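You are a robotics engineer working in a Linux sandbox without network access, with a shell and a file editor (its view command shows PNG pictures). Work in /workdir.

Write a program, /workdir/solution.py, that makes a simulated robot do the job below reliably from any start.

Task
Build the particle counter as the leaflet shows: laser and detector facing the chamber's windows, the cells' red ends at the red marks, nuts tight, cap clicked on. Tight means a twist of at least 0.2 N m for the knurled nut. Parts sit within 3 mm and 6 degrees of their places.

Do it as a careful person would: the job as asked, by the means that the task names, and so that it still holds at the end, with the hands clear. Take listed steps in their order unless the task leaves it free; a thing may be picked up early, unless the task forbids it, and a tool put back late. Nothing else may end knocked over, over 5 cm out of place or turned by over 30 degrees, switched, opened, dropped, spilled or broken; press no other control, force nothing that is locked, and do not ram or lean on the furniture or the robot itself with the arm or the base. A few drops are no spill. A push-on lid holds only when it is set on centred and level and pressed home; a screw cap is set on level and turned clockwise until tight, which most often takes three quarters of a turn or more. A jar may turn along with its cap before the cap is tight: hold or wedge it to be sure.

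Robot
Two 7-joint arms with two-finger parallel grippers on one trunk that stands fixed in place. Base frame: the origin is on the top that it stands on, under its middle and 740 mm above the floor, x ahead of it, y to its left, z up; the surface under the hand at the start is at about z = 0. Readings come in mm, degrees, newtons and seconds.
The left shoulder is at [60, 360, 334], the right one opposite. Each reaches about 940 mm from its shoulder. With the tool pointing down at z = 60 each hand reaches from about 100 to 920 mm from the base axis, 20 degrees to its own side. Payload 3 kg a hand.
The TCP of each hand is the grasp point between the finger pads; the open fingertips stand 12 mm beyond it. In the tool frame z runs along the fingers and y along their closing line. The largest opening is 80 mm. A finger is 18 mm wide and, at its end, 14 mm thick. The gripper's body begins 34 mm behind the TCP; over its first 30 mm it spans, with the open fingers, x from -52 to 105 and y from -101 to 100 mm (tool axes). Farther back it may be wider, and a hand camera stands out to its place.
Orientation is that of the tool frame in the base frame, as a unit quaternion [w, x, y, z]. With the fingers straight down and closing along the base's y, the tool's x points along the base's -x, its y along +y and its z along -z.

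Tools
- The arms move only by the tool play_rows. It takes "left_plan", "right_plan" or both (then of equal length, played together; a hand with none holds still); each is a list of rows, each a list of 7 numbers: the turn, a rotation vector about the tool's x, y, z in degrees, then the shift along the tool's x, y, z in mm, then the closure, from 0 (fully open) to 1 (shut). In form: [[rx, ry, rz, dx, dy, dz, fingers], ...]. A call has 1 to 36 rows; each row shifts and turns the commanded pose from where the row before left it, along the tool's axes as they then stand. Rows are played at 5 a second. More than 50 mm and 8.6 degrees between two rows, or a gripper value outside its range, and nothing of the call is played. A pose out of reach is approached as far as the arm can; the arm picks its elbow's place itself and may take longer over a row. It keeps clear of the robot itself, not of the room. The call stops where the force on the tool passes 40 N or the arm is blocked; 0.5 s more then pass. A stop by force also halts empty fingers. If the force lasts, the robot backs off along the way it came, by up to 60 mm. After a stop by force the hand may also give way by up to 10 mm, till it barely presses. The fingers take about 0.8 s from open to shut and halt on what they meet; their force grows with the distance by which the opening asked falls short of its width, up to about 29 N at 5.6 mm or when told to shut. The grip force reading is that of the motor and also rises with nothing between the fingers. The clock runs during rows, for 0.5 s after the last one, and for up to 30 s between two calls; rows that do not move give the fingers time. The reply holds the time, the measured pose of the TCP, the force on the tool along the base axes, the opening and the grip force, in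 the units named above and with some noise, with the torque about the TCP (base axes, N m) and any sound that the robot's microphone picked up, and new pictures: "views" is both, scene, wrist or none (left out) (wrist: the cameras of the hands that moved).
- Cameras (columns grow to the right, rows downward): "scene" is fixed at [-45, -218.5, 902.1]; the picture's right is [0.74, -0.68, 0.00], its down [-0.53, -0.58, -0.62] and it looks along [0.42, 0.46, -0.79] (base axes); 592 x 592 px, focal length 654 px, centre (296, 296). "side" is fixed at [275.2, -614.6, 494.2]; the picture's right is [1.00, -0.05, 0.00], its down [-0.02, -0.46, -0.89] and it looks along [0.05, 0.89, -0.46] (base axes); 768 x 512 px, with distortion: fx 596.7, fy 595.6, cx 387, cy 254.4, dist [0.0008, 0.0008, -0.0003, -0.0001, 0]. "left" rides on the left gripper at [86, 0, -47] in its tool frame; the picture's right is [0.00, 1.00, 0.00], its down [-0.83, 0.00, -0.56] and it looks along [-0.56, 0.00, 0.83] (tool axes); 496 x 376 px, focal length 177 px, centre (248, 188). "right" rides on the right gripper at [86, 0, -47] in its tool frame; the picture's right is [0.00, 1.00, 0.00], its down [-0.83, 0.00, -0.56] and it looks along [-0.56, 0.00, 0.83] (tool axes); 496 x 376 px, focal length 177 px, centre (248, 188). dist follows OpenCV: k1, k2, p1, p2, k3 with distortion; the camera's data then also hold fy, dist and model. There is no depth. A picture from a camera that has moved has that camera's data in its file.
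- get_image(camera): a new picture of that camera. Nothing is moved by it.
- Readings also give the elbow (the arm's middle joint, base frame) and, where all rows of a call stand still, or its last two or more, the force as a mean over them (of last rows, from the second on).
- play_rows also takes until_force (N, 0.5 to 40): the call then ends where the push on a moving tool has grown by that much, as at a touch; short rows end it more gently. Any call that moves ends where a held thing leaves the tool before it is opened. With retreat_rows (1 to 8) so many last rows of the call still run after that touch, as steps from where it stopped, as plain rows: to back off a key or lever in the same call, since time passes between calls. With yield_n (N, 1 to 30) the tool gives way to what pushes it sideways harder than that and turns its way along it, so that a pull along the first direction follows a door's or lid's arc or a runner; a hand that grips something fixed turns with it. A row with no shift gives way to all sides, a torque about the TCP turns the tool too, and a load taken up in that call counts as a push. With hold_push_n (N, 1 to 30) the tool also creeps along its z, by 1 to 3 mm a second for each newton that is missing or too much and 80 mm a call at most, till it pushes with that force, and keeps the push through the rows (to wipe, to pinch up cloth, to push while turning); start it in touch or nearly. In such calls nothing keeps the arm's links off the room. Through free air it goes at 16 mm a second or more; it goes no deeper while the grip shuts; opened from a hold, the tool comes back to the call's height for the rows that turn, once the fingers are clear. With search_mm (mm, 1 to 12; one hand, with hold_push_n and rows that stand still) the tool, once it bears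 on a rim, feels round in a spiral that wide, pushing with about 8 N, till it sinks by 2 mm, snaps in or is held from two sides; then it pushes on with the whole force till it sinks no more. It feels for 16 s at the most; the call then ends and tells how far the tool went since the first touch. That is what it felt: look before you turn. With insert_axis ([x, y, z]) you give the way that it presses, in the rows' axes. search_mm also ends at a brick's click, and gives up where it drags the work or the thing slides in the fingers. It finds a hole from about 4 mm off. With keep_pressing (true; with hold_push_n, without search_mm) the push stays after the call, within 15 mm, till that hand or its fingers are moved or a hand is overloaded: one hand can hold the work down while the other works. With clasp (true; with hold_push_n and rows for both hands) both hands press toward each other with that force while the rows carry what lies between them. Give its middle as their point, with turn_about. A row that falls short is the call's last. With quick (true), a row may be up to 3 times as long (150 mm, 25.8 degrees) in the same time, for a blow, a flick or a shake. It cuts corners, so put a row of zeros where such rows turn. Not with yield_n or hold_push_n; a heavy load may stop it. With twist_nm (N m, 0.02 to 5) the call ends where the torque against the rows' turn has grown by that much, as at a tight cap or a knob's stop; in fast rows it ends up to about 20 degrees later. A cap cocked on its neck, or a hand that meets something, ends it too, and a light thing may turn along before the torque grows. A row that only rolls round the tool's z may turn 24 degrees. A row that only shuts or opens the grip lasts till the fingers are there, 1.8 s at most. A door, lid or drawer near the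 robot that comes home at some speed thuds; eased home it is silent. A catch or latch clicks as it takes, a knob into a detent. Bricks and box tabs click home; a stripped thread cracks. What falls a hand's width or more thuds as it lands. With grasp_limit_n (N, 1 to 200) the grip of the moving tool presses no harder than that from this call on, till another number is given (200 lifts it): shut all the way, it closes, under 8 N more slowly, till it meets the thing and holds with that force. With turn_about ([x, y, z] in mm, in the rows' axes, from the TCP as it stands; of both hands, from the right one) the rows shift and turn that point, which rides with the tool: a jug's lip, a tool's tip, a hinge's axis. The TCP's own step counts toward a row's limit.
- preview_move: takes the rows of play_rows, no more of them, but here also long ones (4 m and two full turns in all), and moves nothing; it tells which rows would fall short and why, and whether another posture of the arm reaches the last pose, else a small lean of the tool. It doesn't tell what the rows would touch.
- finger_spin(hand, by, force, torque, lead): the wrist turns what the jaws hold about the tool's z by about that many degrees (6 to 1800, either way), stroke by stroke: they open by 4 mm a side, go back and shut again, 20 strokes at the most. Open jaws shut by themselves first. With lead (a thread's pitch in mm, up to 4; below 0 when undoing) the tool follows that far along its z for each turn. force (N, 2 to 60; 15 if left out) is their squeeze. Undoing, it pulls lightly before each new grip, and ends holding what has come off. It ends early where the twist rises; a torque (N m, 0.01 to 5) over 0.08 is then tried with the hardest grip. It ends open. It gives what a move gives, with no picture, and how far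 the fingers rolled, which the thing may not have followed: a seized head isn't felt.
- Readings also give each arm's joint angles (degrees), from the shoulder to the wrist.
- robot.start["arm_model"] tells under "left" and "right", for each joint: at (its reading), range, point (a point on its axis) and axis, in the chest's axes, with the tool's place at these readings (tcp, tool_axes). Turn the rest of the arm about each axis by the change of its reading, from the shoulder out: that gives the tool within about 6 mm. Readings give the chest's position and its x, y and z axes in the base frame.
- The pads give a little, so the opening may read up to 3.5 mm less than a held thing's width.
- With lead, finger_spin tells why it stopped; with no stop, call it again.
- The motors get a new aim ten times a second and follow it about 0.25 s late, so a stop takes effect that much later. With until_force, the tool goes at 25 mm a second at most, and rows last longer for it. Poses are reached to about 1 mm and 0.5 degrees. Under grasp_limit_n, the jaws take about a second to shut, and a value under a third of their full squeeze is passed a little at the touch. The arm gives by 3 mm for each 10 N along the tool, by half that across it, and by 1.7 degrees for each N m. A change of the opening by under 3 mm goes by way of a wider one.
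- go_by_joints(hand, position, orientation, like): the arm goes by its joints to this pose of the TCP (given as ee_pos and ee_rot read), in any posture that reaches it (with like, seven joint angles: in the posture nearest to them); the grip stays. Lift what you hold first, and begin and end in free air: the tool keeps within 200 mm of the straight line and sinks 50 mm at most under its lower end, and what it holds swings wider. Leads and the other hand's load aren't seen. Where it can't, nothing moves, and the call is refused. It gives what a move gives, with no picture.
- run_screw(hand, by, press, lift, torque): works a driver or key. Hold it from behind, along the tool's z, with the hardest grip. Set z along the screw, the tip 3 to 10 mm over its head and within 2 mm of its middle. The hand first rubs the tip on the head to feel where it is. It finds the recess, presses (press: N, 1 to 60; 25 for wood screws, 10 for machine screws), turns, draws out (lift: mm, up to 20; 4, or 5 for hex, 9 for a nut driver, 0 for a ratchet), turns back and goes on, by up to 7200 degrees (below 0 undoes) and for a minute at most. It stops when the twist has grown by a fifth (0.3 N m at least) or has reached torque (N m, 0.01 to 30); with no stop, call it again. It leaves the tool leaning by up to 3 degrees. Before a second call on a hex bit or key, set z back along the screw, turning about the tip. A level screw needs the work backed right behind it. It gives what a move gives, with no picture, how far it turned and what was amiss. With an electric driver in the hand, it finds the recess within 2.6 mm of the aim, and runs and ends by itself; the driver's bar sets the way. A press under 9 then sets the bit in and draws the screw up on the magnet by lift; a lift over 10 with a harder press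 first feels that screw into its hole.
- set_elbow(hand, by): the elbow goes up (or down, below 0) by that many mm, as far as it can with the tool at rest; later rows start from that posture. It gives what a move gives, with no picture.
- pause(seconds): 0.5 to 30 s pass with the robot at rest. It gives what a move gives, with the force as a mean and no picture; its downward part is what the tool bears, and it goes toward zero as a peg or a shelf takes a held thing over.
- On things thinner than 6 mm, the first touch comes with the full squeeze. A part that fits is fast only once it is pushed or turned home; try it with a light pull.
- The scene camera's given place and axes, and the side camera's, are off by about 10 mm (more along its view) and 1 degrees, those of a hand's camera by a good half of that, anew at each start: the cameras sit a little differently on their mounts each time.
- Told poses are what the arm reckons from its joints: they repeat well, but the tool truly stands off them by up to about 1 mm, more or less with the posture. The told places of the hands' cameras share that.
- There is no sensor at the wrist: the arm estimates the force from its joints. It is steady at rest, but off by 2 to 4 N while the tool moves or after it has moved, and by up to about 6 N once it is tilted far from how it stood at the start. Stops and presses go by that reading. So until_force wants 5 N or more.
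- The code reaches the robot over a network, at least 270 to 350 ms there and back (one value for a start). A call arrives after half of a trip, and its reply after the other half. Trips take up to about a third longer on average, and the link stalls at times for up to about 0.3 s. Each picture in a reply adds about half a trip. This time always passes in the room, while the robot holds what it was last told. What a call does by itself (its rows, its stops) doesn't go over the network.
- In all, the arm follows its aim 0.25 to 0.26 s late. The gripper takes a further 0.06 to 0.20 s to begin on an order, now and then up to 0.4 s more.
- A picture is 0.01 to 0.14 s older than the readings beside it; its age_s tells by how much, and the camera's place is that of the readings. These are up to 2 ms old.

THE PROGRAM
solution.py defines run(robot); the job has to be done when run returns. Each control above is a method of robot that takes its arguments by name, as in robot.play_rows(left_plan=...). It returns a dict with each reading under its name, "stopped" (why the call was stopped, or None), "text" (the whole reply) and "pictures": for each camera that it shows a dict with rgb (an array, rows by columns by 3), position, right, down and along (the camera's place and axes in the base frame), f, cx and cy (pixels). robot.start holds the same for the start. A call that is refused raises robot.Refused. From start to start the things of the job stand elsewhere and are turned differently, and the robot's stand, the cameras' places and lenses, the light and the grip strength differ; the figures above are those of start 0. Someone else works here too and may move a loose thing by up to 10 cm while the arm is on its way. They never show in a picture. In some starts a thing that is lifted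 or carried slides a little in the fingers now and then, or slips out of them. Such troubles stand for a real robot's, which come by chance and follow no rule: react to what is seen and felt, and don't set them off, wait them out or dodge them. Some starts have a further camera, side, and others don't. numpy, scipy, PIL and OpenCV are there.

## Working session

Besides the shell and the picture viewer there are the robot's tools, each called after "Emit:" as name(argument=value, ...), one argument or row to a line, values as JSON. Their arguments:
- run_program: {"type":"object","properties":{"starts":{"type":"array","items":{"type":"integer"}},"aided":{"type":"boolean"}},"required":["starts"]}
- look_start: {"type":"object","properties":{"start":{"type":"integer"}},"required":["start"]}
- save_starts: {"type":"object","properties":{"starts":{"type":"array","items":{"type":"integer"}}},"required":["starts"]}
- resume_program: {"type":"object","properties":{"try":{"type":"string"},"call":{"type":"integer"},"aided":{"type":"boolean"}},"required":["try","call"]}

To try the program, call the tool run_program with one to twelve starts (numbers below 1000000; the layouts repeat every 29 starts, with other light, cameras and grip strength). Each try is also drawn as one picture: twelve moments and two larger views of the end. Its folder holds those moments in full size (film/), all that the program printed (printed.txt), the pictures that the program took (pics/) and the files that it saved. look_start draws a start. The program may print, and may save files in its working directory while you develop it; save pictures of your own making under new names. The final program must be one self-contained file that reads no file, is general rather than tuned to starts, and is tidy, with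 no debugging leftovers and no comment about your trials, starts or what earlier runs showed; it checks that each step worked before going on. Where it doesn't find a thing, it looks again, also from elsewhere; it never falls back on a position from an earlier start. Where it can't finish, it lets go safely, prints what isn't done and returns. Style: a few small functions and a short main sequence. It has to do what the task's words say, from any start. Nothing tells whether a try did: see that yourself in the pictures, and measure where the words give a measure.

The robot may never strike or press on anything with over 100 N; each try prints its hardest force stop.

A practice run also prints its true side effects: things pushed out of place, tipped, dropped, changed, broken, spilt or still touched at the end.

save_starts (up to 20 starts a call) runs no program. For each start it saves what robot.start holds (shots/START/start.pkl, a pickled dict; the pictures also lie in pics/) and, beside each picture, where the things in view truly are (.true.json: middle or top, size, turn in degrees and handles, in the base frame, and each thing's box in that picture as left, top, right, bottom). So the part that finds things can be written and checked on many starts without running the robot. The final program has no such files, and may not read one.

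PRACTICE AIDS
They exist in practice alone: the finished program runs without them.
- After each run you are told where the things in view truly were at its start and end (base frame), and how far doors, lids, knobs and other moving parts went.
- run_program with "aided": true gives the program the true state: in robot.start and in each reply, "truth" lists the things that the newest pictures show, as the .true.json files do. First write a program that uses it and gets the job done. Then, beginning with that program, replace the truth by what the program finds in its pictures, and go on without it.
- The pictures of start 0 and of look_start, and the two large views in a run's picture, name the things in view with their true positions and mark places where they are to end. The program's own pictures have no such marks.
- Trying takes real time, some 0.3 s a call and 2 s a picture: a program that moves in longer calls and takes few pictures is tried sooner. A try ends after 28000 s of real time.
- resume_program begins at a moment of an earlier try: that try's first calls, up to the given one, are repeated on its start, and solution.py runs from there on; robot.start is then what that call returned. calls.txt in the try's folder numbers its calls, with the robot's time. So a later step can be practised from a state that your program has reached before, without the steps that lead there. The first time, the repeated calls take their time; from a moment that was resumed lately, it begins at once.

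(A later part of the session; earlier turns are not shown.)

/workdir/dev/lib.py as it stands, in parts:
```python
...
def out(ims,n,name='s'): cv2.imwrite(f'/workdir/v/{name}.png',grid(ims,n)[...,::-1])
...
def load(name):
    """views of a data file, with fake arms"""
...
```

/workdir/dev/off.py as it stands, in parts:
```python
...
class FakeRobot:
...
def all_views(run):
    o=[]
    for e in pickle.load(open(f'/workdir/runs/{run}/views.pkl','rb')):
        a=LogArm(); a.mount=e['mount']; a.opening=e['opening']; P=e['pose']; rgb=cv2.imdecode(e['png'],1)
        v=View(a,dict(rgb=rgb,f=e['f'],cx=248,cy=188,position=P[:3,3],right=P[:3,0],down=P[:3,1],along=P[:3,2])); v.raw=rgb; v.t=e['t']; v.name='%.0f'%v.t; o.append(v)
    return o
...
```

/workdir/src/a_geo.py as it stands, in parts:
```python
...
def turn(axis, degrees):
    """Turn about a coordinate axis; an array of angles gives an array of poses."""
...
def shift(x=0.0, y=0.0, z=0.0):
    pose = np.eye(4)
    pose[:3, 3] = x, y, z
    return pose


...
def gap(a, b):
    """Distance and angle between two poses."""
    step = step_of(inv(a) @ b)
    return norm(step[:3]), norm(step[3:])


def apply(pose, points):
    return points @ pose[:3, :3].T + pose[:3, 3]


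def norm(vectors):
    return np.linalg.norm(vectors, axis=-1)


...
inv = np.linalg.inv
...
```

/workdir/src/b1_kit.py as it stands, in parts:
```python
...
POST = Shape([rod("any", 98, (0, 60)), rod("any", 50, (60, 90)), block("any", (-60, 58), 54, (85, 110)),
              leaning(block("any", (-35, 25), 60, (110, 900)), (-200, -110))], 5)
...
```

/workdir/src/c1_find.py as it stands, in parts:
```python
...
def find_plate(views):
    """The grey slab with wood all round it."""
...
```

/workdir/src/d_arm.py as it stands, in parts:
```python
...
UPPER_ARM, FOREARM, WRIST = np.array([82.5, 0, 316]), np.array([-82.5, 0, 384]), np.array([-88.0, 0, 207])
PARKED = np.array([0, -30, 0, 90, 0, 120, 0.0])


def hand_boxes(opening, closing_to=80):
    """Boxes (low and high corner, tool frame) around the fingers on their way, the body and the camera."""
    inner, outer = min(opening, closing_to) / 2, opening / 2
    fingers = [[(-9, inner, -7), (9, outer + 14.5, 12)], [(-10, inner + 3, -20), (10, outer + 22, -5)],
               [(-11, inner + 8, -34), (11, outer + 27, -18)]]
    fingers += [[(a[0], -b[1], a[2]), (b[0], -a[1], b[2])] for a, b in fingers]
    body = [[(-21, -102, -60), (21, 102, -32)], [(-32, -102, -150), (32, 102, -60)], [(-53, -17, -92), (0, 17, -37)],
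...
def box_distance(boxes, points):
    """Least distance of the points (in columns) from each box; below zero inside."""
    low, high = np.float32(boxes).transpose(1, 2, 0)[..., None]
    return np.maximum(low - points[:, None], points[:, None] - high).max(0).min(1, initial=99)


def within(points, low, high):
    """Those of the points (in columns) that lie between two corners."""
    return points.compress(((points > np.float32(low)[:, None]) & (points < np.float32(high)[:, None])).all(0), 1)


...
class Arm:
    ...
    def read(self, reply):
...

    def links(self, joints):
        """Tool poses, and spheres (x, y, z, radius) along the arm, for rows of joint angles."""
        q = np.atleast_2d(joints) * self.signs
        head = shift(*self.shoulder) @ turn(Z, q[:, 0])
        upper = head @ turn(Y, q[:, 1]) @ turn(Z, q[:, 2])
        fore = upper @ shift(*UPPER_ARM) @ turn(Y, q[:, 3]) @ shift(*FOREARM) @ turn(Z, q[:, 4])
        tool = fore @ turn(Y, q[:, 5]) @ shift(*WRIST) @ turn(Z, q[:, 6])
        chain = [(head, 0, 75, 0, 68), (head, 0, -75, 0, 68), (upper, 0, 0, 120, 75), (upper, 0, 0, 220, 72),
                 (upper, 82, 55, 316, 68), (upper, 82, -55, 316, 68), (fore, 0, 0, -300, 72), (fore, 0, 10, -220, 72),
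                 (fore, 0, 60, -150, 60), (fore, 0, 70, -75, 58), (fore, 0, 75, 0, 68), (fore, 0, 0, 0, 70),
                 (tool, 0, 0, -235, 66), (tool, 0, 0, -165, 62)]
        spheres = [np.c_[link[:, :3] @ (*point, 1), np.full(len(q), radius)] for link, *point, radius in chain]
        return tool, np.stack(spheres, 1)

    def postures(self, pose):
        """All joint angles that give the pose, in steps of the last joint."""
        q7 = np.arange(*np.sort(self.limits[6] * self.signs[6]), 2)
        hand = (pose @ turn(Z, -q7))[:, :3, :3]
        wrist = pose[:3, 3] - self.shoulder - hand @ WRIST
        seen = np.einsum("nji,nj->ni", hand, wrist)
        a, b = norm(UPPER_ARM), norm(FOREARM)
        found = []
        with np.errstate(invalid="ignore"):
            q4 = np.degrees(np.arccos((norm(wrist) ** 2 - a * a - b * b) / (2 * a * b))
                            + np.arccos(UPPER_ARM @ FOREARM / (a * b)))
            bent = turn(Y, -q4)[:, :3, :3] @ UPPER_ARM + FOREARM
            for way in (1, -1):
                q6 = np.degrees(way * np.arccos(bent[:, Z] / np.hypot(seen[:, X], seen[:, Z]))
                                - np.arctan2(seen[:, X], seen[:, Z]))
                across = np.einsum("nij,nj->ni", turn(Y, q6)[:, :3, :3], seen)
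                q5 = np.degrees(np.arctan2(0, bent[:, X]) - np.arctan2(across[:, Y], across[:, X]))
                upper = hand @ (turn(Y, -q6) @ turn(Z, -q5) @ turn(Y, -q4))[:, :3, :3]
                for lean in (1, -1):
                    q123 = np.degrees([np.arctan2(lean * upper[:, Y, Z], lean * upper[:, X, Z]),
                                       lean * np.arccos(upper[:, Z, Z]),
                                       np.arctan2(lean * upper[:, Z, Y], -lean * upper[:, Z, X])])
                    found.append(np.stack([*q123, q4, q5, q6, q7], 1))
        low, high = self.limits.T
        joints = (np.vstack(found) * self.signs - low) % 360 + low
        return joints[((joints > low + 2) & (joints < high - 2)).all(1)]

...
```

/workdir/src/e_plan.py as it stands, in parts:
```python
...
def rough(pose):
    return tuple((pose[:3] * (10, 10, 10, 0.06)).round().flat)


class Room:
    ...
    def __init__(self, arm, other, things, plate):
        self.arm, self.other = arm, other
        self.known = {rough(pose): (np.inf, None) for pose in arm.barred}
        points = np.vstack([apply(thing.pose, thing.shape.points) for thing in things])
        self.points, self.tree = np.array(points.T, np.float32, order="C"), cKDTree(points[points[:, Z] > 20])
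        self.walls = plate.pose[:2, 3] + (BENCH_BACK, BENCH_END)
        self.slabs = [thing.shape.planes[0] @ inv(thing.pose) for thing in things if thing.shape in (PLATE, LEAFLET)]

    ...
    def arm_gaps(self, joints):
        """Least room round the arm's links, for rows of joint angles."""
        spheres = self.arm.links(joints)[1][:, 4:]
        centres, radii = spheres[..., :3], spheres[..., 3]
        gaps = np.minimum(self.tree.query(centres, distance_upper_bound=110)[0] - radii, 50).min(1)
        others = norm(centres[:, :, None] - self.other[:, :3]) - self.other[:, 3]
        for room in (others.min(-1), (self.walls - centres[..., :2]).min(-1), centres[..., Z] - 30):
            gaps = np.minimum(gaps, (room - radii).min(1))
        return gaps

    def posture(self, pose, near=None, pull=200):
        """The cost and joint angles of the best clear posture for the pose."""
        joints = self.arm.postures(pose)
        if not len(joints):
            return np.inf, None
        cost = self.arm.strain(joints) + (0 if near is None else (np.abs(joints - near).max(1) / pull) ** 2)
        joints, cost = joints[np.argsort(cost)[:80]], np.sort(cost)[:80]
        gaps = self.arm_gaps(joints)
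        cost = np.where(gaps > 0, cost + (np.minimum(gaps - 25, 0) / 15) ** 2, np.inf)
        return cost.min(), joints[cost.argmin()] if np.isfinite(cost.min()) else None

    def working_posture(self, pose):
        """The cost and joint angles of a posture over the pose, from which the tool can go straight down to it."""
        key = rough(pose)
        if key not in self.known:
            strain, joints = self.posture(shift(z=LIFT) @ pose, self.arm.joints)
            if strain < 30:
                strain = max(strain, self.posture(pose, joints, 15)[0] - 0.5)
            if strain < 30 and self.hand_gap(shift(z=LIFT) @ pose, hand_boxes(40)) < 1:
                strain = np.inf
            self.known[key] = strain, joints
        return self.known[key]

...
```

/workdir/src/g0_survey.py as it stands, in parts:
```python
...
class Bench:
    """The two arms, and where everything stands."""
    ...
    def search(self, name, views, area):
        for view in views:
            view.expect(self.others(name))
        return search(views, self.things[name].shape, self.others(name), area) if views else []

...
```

View /workdir/runs/024_start13/film.png

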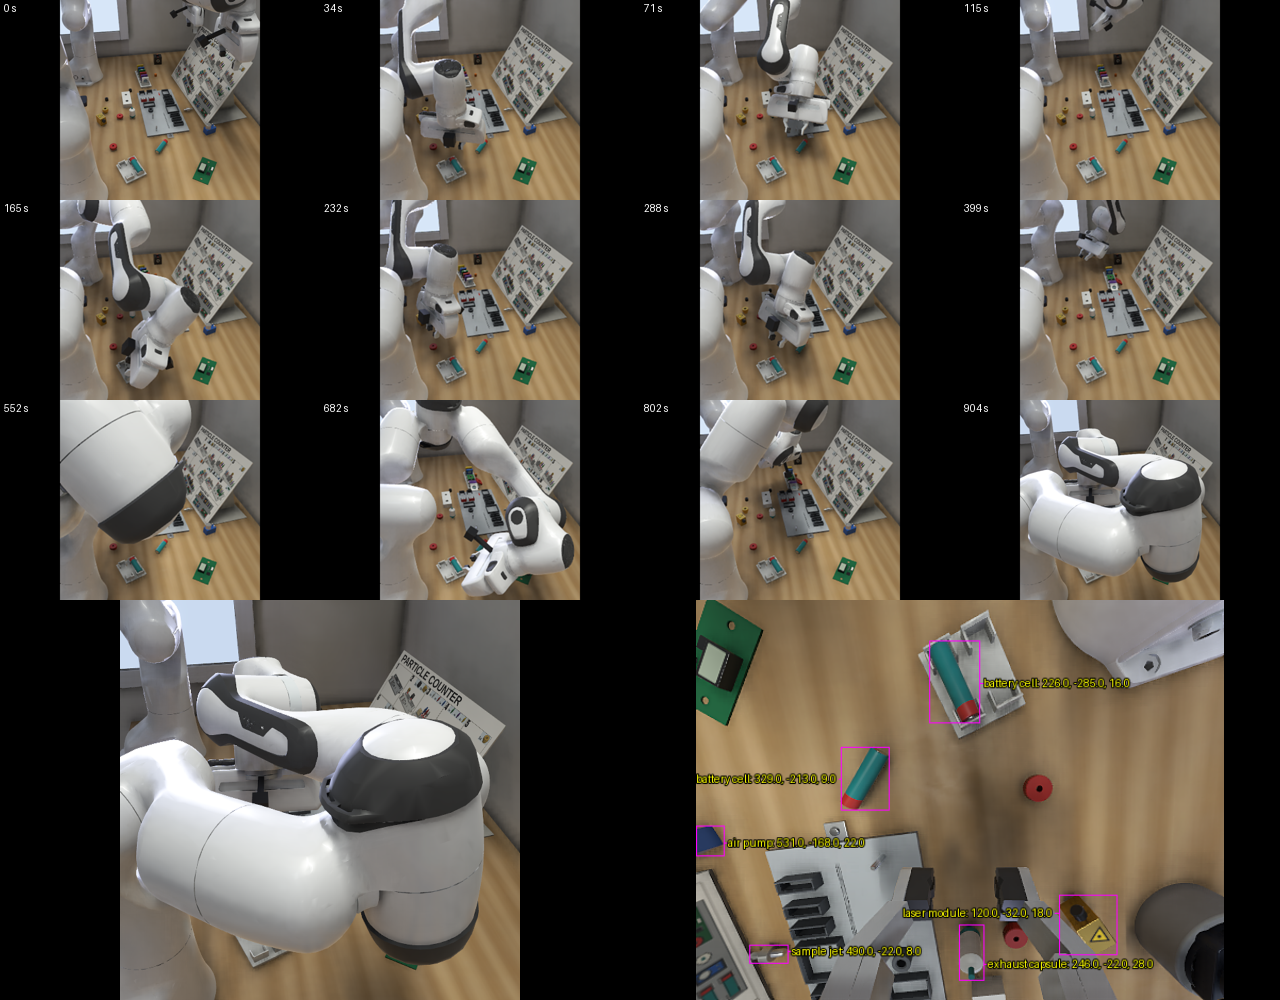

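```bash
cd /workdir; cat > dev/t18.py <<'EOF'
exec(open('/workdir/dev/off.py').read())
st=pickle.load(open('/workdir/shots/9/start.pkl','rb')); b=Bench(FakeRobot(st)); A={a.side:a for a in b.arms}
P={n:apply(b.things[n].pose,b.things[n].shape.points) for n in('left','right','post')}; K={n:cKDTree(p) for n,p in P.items()}
def cats(side,q):
    a=A[side]; o=A['left' if side=='right' else 'right']; T,S=a.links(q); T=T[0]; S=S[0]; O=o.links(PARKED)[1][0]; r=[]
    hb=hand_boxes(30)
    for n in (side,o.side,'post'):
        r.append(box_distance(hb,apply(inv(T),P[n]).T).min()); r.append((K[n].query(S[6:,:3])[0]-S[6:,3]).min())
    r.append((norm(S[4:,None,:3]-O[:,:3])-O[:,3]-S[4:,None,3]).min())
    r.append((norm(S[11:,None,:3]-S[:4,:3])-S[:4,3]-S[11:,None,3]).min())
    return np.array(r),T
ok=[];bad=[];oth=0
for f in glob.glob('/workdir/runs/*/swings.txt'):
    for l in open(f):
        w=l.split(); q=np.array(w[1:22],float).reshape(3,7); d=abs(q[1]-q[0]).max()
        if w[22]=='ok':
            ok.append((w[0],q[2]))
            if abs(q[2]-q[1]).max()>6: oth+=1; bad.append((w[0],q[1],'moved',abs(q[2]-q[1]).max()))
        elif w[22]=='refused' and d<25: bad.append((w[0],q[1],'ref',d))
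pickle.dump((ok,bad),open('/workdir/dev/selfcol.pkl','wb'))
print(len(ok),len(bad),oth)
if __name__=='__main__':
  C=np.array([cats(*o)[0] for o in ok]); print('hand-own arm-own hand-oth arm-oth hand-post arm-post arm-arm wrist-upper'); print(np.sort(C,0)[[0,1,2,4,8,16,32]].round())
  lim=np.sort(C,0)[1]; n=0
  for s,q,k,d in bad:
    c,T=cats(s,q)
    if (c>lim+6).all() and n<45: n+=1; print(s[0],k,int(d),c.round().astype(int),q.round().astype(int),T[:3,3].round().astype(int))
EOF
python dev/t18.py
```

```text
1560 269 78
hand-own arm-own hand-oth arm-oth hand-post arm-post arm-arm wrist-upper
[[ -4.   3.   5.  26. -10.  -1.  -0. -17.]
 [  2.   7.   7.  28. -10.   0.   4. -15.]
 [  5.  10.   7.  29.  -9.   6.   5. -15.]
 [  5.  17.  12.  33.   3.  11.  11. -10.]
 [ 16.  19.  19.  40.   5.  12.  14.  -7.]
 [ 23.  26.  22.  47.   6.  19.  22.  -2.]
 [ 27.  38.  27.  59.  14.  23.  29.   8.]]
l moved 6 [ 99 156  99 360  99 244 295 210] [ 35   5  13 148  -3  27 -49] [355  27 132]
l moved 6 [ 99 156  99 361  99 244 296 210] [ 35   5  13 148  -3  27 -49] [356  28 132]
l moved 6 [ 99 156  99 360  99 244 295 210] [ 35   5  13 148  -3  27 -49] [355  27 132]
l moved 7 [ 99 156  99 360  99 244 295 210] [ 35   5  13 148  -3  27 -49] [355  28 131]
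r moved 7 [ 99 188  99 271  99 184 232 214] [ 41   2  20 146 110  14   5] [318  45 176]
r ref 17 [ 14  59  99 285  86  46 246  61] [ 58  12  24 164 146 -21   7] [ 144 -234   74]
r moved 6 [ 41 109  99 323  99 158 279  94] [  32   10   27  157  145  -29 -197] [ 234 -234  104]
r ref 16 [ 21  84  99 302  99  92 258  73] [  42   11   29  161  145  -25 -184] [ 186 -227   88]
r ref 16 [ 21  84  99 302  99  92 258  73] [  42   11   29  161  145  -25 -184] [ 186 -227   88]
r moved 6 [ 41 109  99 323  99 158 279  94] [  32   10   27  157  145  -29 -197] [ 234 -234  104]
r ref 16 [ 21  84  99 302  99  93 259  73] [  42   11   29  161  145  -25 -184] [ 187 -227   88]
l ref 10 [ 99 224  21  68  95 130  32 321] [ 64  33  16 116  12  31 -16] [ 151 -236   77]
r ref 22 [ 30  89  99 430  99 202 382  65] [  71   13  -38  161 -140  -20   29] [ 183 -206   70]
l moved 6 [ 99 120  99 399  99 227 328 152] [ 36   4   9 160  -2  16 -43] [326  92  89]
l ref 7 [ 99 139  94 170  19  36  88 206] [ 92   9  -8 150   4  21  97] [114 -70  98]
l ref 2 [ 99 259  32  69  99 175  43 361] [  62   46   17   86    1   57 -123] [ 206 -309   97]
l moved 6 [ 51  77  99 440  99 185 369  77] [  52   16  -15  160  133  -24 -196] [286 359  88]
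l ref 15 [ 31  52  99 439  99 170 360  51] [  61   17  -19  163  134  -21 -192] [264 361  82]
l ref 4 [ 99 274  33  74  99 208  63 375] [  54   62   33   66  -34   61 -187] [ 259 -376   91]
l ref 3 [ 99 227  18  71  91 152  34 324] [  58   31   20  115    6   41 -112] [ 157 -225  102]
l ref 3 [ 99 271  26  71  99 158  57 377] [  68   60   10   59   -3   76 -156] [ 241 -345   96]
l ref 6 [ 16  31  99 337  99 146 189  28] [102  68 -83 170  79 111 -17] [218 296  86]
l ref 3 [ 29  56  99 331  59  43 251  16] [   2   10   70  162  147  -17 -142] [164 178  88]
l ref 6 [ 99 131  99 181   8  32 101 185] [  65    8   19  151   17   32 -145] [ 80 -27  89]
l ref 2 [ 99 244  18  96  99 110  58 333] [ 37  55  48 109  32  -2  91] [ 187 -334   85]
l moved 11 [ 99 114  99 337  87 180 269 139] [  93   -2  -36  156   21   47 -155] [206  64 121]
l moved 7 [ 99  92  99 290  45 112 216 163] [  79    1  -10  158   32   41 -154] [143  41  99]
l ref 2 [ 99 245  30  59  99 165  43 344] [ 61  42  18 101   1  29 -53] [ 199 -319   88]
l ref 4 [ 99 244  46  82  99 182  54 343] [ 56  36  21 102  -1  35 -53] [ 222 -314  145]
l ref 3 [ 99 236  32 101  99 108  45 319] [  40   42   34  112 -146   30  -46] [ 249 -284   96]
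l moved 8 [ 29  74  99 340  99 171 264  29] [ -14  -13   60  157 -158  -31  101] [193 178 154]
l moved 8 [ 29  74  99 340  99 171 264  29] [ -14  -13   60  157 -158  -31  101] [193 178 154]
l ref 3 [ 99  74  99 248   4  24 175  88] [  26    9   60  161   36   10 -101] [ 87 -17  88]
l ref 2 [ 99 244  20  79  99 184  56 343] [  55   40   22  102   12   50 -121] [ 167 -256   84]
l moved 9 [ 24  72  99 368  83 175 292  93] [  59    3  -17  160 -147  -28   35] [144 161 121]
l ref 5 [ 39 120  99 608  99 360 540  44] [-86  17  82 167 -46  65   5] [236 409  80]
l ref 3 [ 99 255  33  85  99 175  57 358] [62 42 13 90 -1 72 20] [ 215 -233  101]
l ref 14 [ 99 230  30  69  64 158  32 328] [ 58  32  21 112   8  72  24] [ 115 -128  101]
l ref 14 [ 99 230  30  69  64 158  32 328] [ 58  32  21 112   8  72  24] [ 115 -128  101]
l ref 20 [ 99 243  27  61  78 161  39 343] [ 62  36  15 102   0  87  13] [ 155 -122  112]
l ref 10 [ 99 243  27  61  78 161  39 343] [ 62  36  15 102   0  87  13] [ 155 -122  112]
l moved 8 [ 79 129  99 377  99 215 311 127] [  9   4  35 158 -23  62  -7] [256 232  97]
r ref 16 [ 99  40  99 303  50 111 254  33] [-47  74  90 168 -87  75 -59] [161 -89 116]
r ref 16 [ 99  40  99 303  50 111 254  33] [-47  74  90 168 -87  75 -59] [161 -89 116]
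r ref 16 [ 99  40  99 303  50 111 254  33] [-47  74  90 168 -87  75 -59] [161 -89 116]
```

```bash
cd /workdir; cat > dev/t20.py <<'EOF'
exec(open('/workdir/dev/off.py').read())
from scipy.optimize import least_squares
st=pickle.load(open('/workdir/shots/9/start.pkl','rb')); b=Bench(FakeRobot(st)); A={a.side:a for a in b.arms}
ok,bad=pickle.load(open('/workdir/dev/selfcol.pkl','rb'))
print('moved',np.sort([round(d) for s,q,k,d in bad if k=='moved']))
import re
S=[(s,q,1) for s,q in ok]+[(s,q,0) for s,q,k,d in bad if k=='ref']
for f in glob.glob('/workdir/runs/024*/preview.txt'):
    for l in open(f):
        w=l.split('|'); s=w[0].split()[0]; q=np.array(w[0].split()[1:],float); a=A[s]; T=a.links(q)[0][0]
        m=re.search(r'short: row (\d+)',w[1]); n=int(m.group(1)) if m else 99
        for r,lab in ([(n-1,1),(n,0)] if m else [(5,1),(9,1)]):
            J=a.postures(shift(z=-7*r)@T)
            if len(J): S.append((s,J[abs(J-q).max(1).argmin()],lab))
S=list({(s,tuple(q.round())):(s,q,l) for s,q,l in S}.values())
pickle.dump(S,open('/workdir/dev/selfcol2.pkl','wb')); print(len(S),sum(l==0 for _,_,l in S),A['left'].signs,A['right'].signs)
EOF
python dev/t20.py; cat > dev/t21.py <<'EOF'
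exec(open('/workdir/dev/off.py').read())
from scipy.optimize import least_squares
st=pickle.load(open('/workdir/shots/9/start.pkl','rb')); b=Bench(FakeRobot(st)); A={a.side:a for a in b.arms}
S=pickle.load(open('/workdir/dev/selfcol2.pkl','rb'))
def frames(a,j):
    q=j*a.signs; foot=shift(*a.shoulder[:2]); head=shift(*a.shoulder)@turn(Z,q[0]); upper=head@turn(Y,q[1])@turn(Z,q[2]); el=upper@shift(*UPPER_ARM)@turn(Y,q[3])
    fore=el@shift(*FOREARM)@turn(Z,q[4]); tool=fore@turn(Y,q[5])@shift(*WRIST)@turn(Z,q[6]); return [foot,head,upper,fore,tool,np.eye(4)]
F=np.array([frames(A[s],q) for s,q,l in S]); O=np.array([frames(A['left' if s=='right' else 'right'],PARKED) for s,q,l in S]); L=np.array([l for _,_,l in S])
M=np.array([(0,0,0,50,80),(0,-80,0,45,85),(0,0,0,140,65),(1,0,-15,-100,70),(1,0,75,0,68),(1,0,-75,0,68),(2,0,0,120,75),(2,0,0,220,72),(2,82,55,316,68),(2,82,-55,316,68),
 (3,0,0,-300,72),(3,0,10,-220,72),(3,0,60,-150,60),(3,0,70,-75,58),(3,0,75,0,68),(3,0,0,0,70),(4,0,0,-235,66),(4,0,0,-165,62),(4,0,0,-80,55),(4,0,70,-75,45),(4,0,-70,-75,45),(4,88,0,-62,28),(4,0,0,-12,30),
 (5,0,0,30,55),(5,0,0,100,60),(5,-15,0,200,40),(5,-35,0,300,40),(5,-55,0,400,40),(5,-75,0,500,40)],float)
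li=M[:,0].astype(int); mov=np.flatnonzero((li>=2)&(li<5)); far=np.arange(14,23); near=np.arange(0,7); oth=np.flatnonzero(li<5); post=np.flatnonzero(li==5)
def parts(p):
    C=np.einsum('nkij,kj->nki',F[:,li,:3],np.c_[p[:,:3],np.ones(len(p))]); D=np.einsum('nkij,kj->nki',O[:,li,:3],np.c_[p[:,:3],np.ones(len(p))]); r=p[:,3]
    f=lambda I,E,J:(norm(C[:,I,None]-E[:,None,J])-r[I,None]-r[J]).reshape(len(C),-1).min(1)
    return np.stack([f(far,C,near),f(mov,D,oth),f(mov,C,post)],1)
def report(G):
    for k in range(3):
        m=G.argmin(1)==k; g=G.min(1)
        print(['own','oth','post'][k],' '.join('%d:%d/%d'%(e,((g>=e)&(g<e+5)&m&(L==0)).sum(),((g>=e)&(g<e+5)&m).sum()) for e in range(-25,50,5)),'>50:',((g>=50)&m&(L==0)).sum())
p0=M[:,1:].copy(); G=parts(p0); report(G)
keep=(G.min(1)<70); F,O,L=F[keep],O[keep],L[keep]
def res(x):
    g=parts(p0+x[3:].reshape(-1,4)); g=(g-x[:3]).min(1); z=np.where(L,-g,g)/3
    return np.r_[np.sqrt(2*np.log1p(np.logaddexp(0,z))),x[3:]/10]
r=least_squares(res,np.r_[10,10,10,np.zeros(p0.size)],max_nfev=25); p=p0+r.x[3:].reshape(-1,4); print(r.x[:3]); report(parts(p)-r.x[:3])
print([(int(k),*map(int,v.round())) for k,v in zip(li,p)])
EOF
timeout 550 python dev/t21.py
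```

```text
moved [ 6  6  6  6  6  6  6  6  6  6  6  6  7  7  7  7  7  7  7  7  7  7  7  7  7  7  7  8  8  8  8  8  8  8  8  8  8  8  8  8  8  9  9  9  9  9  9  9  9  9 10 10 10 10 10 11
 11 11 12 12 12 12 13 13 14 14 14 14 16 16 17 17 18 18 20 22 23 28]
1942 177 [-1.  1. -1.  1. -1.  1. -1.] [1. 1. 1. 1. 1. 1. 1.]
own -25:6/8 -20:13/20 -15:9/19 -10:11/22 -5:6/20 0:6/18 5:13/36 10:2/21 15:3/30 20:3/34 25:0/29 30:3/32 35:1/40 40:3/27 45:0/26 >50: 1
oth -25:0/0 -20:0/0 -15:0/0 -10:1/1 -5:1/2 0:1/4 5:5/9 10:8/18 15:6/18 20:23/42 25:9/36 30:5/32 35:3/32 40:2/29 45:0/35 >50: 1
post -25:0/4 -20:0/6 -15:0/6 -10:0/15 -5:2/20 0:1/18 5:1/22 10:1/29 15:1/27 20:0/13 25:2/24 30:0/29 35:0/18 40:0/17 45:0/15 >50: 1
[  5.68   8.84 -35.49]
own -25:4/5 -20:16/17 -15:13/18 -10:19/25 -5:24/32 0:8/24 5:6/37 10:2/41 15:1/44 20:0/37 25:1/37 30:1/30 35:1/35 40:1/29 45:0/24 >50: 1
oth -25:4/4 -20:8/8 -15:4/4 -10:20/21 -5:9/12 0:8/31 5:6/25 10:2/32 15:0/42 20:3/36 25:1/32 30:1/32 35:0/23 40:0/17 45:0/26 >50: 0
post -25:0/0 -20:0/0 -15:0/0 -10:0/0 -5:0/0 0:1/3 5:1/8 10:0/3 15:0/13 20:1/16 25:0/15 30:3/26 35:1/18 40:0/16 45:0/10 >50: 0
[(0, -5, -5, 52, 77), (0, -78, 4, 46, 81), (0, 3, 3, 134, 75), (1, -6, -22, -99, 71), (1, -10, 78, 3, 65), (1, -10, -73, 7, 66), (2, 0, 0, 120, 75), (2, 0, 0, 220, 72), (2, 82, 55, 316, 68), (2, 82, -55, 316, 68), (3, 2, 4, -300, 68), (3, 0, 10, -220, 72), (3, 0, 60, -150, 60), (3, 0, 70, -75, 58), (3, 7, 80, 9, 59), (3, -5, -8, 4, 76), (4, 1, -2, -240, 50), (4, 0, 1, -164, 59), (4, -4, 2, -79, 59), (4, 2, 69, -60, 53), (4, 2, -70, -63, 52), (4, 93, -5, -73, 25), (4, 2, -5, -7, 39), (5, 5, -4, 32, 61), (5, -2, 1, 103, 58), (5, -14, 1, 201, 40), (5, -35, 0, 300, 40), (5, -56, -3, 398, 36), (5, -75, 0, 500, 40)]
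```

```bash
cd /workdir; python - <<'EOF'
import re
p='/workdir/src/d_arm.py'; s=open(p).read()
a=s.index('    def links(self, joints):'); b=s.index('    def postures(self, pose):')
s=s[:a]+'''    def links(self, joints):
        """Tool poses, and spheres (x, y, z, radius) along the arm from its foot to its fingers, for rows of joint angles."""
        q = np.atleast_2d(joints) * self.signs
        head = shift(*self.shoulder) @ turn(Z, q[:, 0])
        upper = head @ turn(Y, q[:, 1]) @ turn(Z, q[:, 2])
        fore = upper @ shift(*UPPER_ARM) @ turn(Y, q[:, 3]) @ shift(*FOREARM) @ turn(Z, q[:, 4])
        tool = fore @ turn(Y, q[:, 5]) @ shift(*WRIST) @ turn(Z, q[:, 6])
        foot = np.broadcast_to(shift(*self.shoulder[:2]), head.shape)
        spheres = [np.c_[link[:, :3] @ (*point, 1), np.full(len(q), radius)]
                   for link, part in zip((foot, head, upper, fore, tool), SPHERES) for *point, radius in part]
        return tool, np.stack(spheres, 1)

'''+s[b:]
s=s.replace('''PARKED = np.array([0, -30, 0, 90, 0, 120, 0.0])
''','''PARKED = np.array([0, -30, 0, 90, 0, 120, 0.0])
SPHERES = [[(-3, 0, 52, 78), (-78, 0, 46, 81), (3, 0, 134, 75)],
           [(-6, -22, -99, 71), (-8, 78, 3, 66), (-8, -73, 7, 66)],
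           [(0, 0, 120, 75), (0, 0, 220, 72), (82, 55, 316, 68), (82, -55, 316, 68)],
           [(0, 0, -300, 70), (0, 10, -220, 72), (0, 60, -150, 60), (0, 70, -75, 58), (4, 78, 6, 62), (-3, -5, 2, 74)],
           [(0, 0, -240, 56), (0, 0, -165, 60),
            (-3, 0, -79, 59), (0, 70, -61, 53), (0, -70, -62, 52), (93, 0, -73, 25), (0, 0, -7, 39)]]
NEAR_END, MOVING, LINKS, FAR_END = slice(0, 7), slice(6, 23), slice(8, 18), slice(14, 23)
''')
s=s.replace('''def within(points''','''def sphere_gaps(these, those):
    """Least room between two sets of spheres, for rows of them."""
    apart = norm(these[..., :, None, :3] - those[..., None, :, :3]) - these[..., :, None, 3] - those[..., None, :, 3]
    return apart.min((-1, -2))


def within(points''')
open(p,'w').write(s)
p='/workdir/src/e_plan.py'; s=open(p).read()
a=s.index('        spheres = self.arm.links(joints)[1][:, 4:]'); b=s.index('    def posture(self')
s=s[:a]+'''        spheres = self.arm.links(joints)[1]
        centres, radii = spheres[:, LINKS, :3], spheres[:, LINKS, 3]
        room = np.min([self.tree.query(centres, distance_upper_bound=110)[0], (self.walls - centres[..., :2]).min(-1),
                       centres[..., Z] - 30], 0) - radii
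        return np.min([room.min(1), sphere_gaps(spheres[:, FAR_END], spheres[:, NEAR_END]) - 6,
                       sphere_gaps(spheres[:, MOVING], self.other) - 9], 0).clip(None, 50)

'''+s[b:]
s=s.replace('''        self.arm, self.other = arm, other
        self.known = {rough(pose): (np.inf, None) for pose in arm.barred}
''','''        self.arm, self.other, self.known = arm, other, {}
''')
s=s.replace('''        key = rough(pose)
        if key not in self.known:
''','''        key = rough(pose)
        if any(max(np.divide(gap(pose, other), (20, 18))) < 1 for other in self.arm.barred):
            return np.inf, None
        if key not in self.known:
''')
open(p,'w').write(s)
EOF
cat > dev/t22.py <<'EOF'
exec(open('/workdir/dev/off.py').read())
st=pickle.load(open('/workdir/shots/9/start.pkl','rb')); b=Bench(FakeRobot(st)); A={a.side:a for a in b.arms}
S=pickle.load(open('/workdir/dev/selfcol2.pkl','rb')); L=np.array([l for _,_,l in S]); G=[]
O={s:A['left' if s=='right' else 'right'].links(PARKED)[1][0] for s in A}
for s,q,l in S:
    sp=A[s].links(q)[1]; G.append((sphere_gaps(sp[:,FAR_END],sp[:,NEAR_END])[0]-6,sphere_gaps(sp[:,MOVING],O[s])[0]-9))
G=np.array(G); g=G.min(1)
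for k in (0,1):
    m=G.argmin(1)==k; print(' '.join('%d:%d/%d'%(e,((g>=e)&(g<e+5)&m&(L==0)).sum(),((g>=e)&(g<e+5)&m).sum()) for e in range(-15,40,5)))
P=apply(b.things['post'].pose,POST.points); K=cKDTree(P)
for s,q in (('left',[69,-18,-96,153,139,-29,-90]),('left',[-42,-43,2,114,3,109,-54]),('right',[12,-9,-23,170,-71,57,2]),('right',[-56,-7,-17,172,-103,-5,-184]),('right',[43,49,31,98,-14,68,20])):
    T,sp=A[s].links(np.array(q,float)); sp=sp[0]; print(s,T[0,:3,3].round(),'post',(K.query(sp[6:,:3])[0]-sp[6:,3]).min().round(),'ymax',(sp[6:,1]+sp[6:,3]).max().round(),sp[6+(sp[6:,1]+sp[6:,3]).argmax()].round(),'xmin',(sp[6:,0]-sp[6:,3]).min().round(),'own',sphere_gaps(sp[FAR_END],sp[NEAR_END]).round())
EOF
python dev/t22.py
```

```text
-15:9/15 -10:19/27 -5:15/30 0:8/26 5:5/43 10:2/37 15:0/36 20:0/45 25:1/26 30:0/43 35:2/31
-15:14/14 -10:15/16 -5:9/14 0:7/29 5:6/29 10:3/37 15:0/36 20:2/35 25:3/33 30:0/36 35:0/20
left [273. 532. 125.] post 298.0 ymax 603.0 [ 74. 535. 615.  68.] xmin -36.0 own 68.0
left [276. 521. 617.] post 119.0 ymax 643.0 [293. 590. 677.  53.] xmin -158.0 own 268.0
right [ 290. -512.  123.] post 267.0 ymax -264.0 [ 101. -332.  661.   68.] xmin -46.0 own 46.0
right [ 239. -566.  113.] post 250.0 ymax -266.0 [  45. -338.  552.   72.] xmin -59.0 own 25.0
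right [222. 176.  35.] post 161.0 ymax 325.0 [299. 269. 243.  56.] xmin 51.0 own 380.0
```

```bash
cd /workdir; rm -f v/s.png; cat > dev/t23.py <<'EOF'
exec(open('/workdir/dev/off.py').read())
V=all_views('024_start19'); print(find_plate(V[:2])[0][:3,3])
ims=[]
for n in (19,9,13,2,5,22):
    st=pickle.load(open(f'/workdir/shots/{n}/start.pkl','rb')); ims.append(cv2.resize(st['pictures']['scene']['rgb'],(420,420)))
out(ims,3)
EOF
python dev/t23.py; ls runs/024_start19/film
```

```text
[380.  48.   0.]
00_0s.png
01_41s.png
02_78s.png
03_122s.png
04_172s.png
05_240s.png
06_304s.png
07_423s.png
08_591s.png
09_729s.png
10_852s.png
11_982s.png
```

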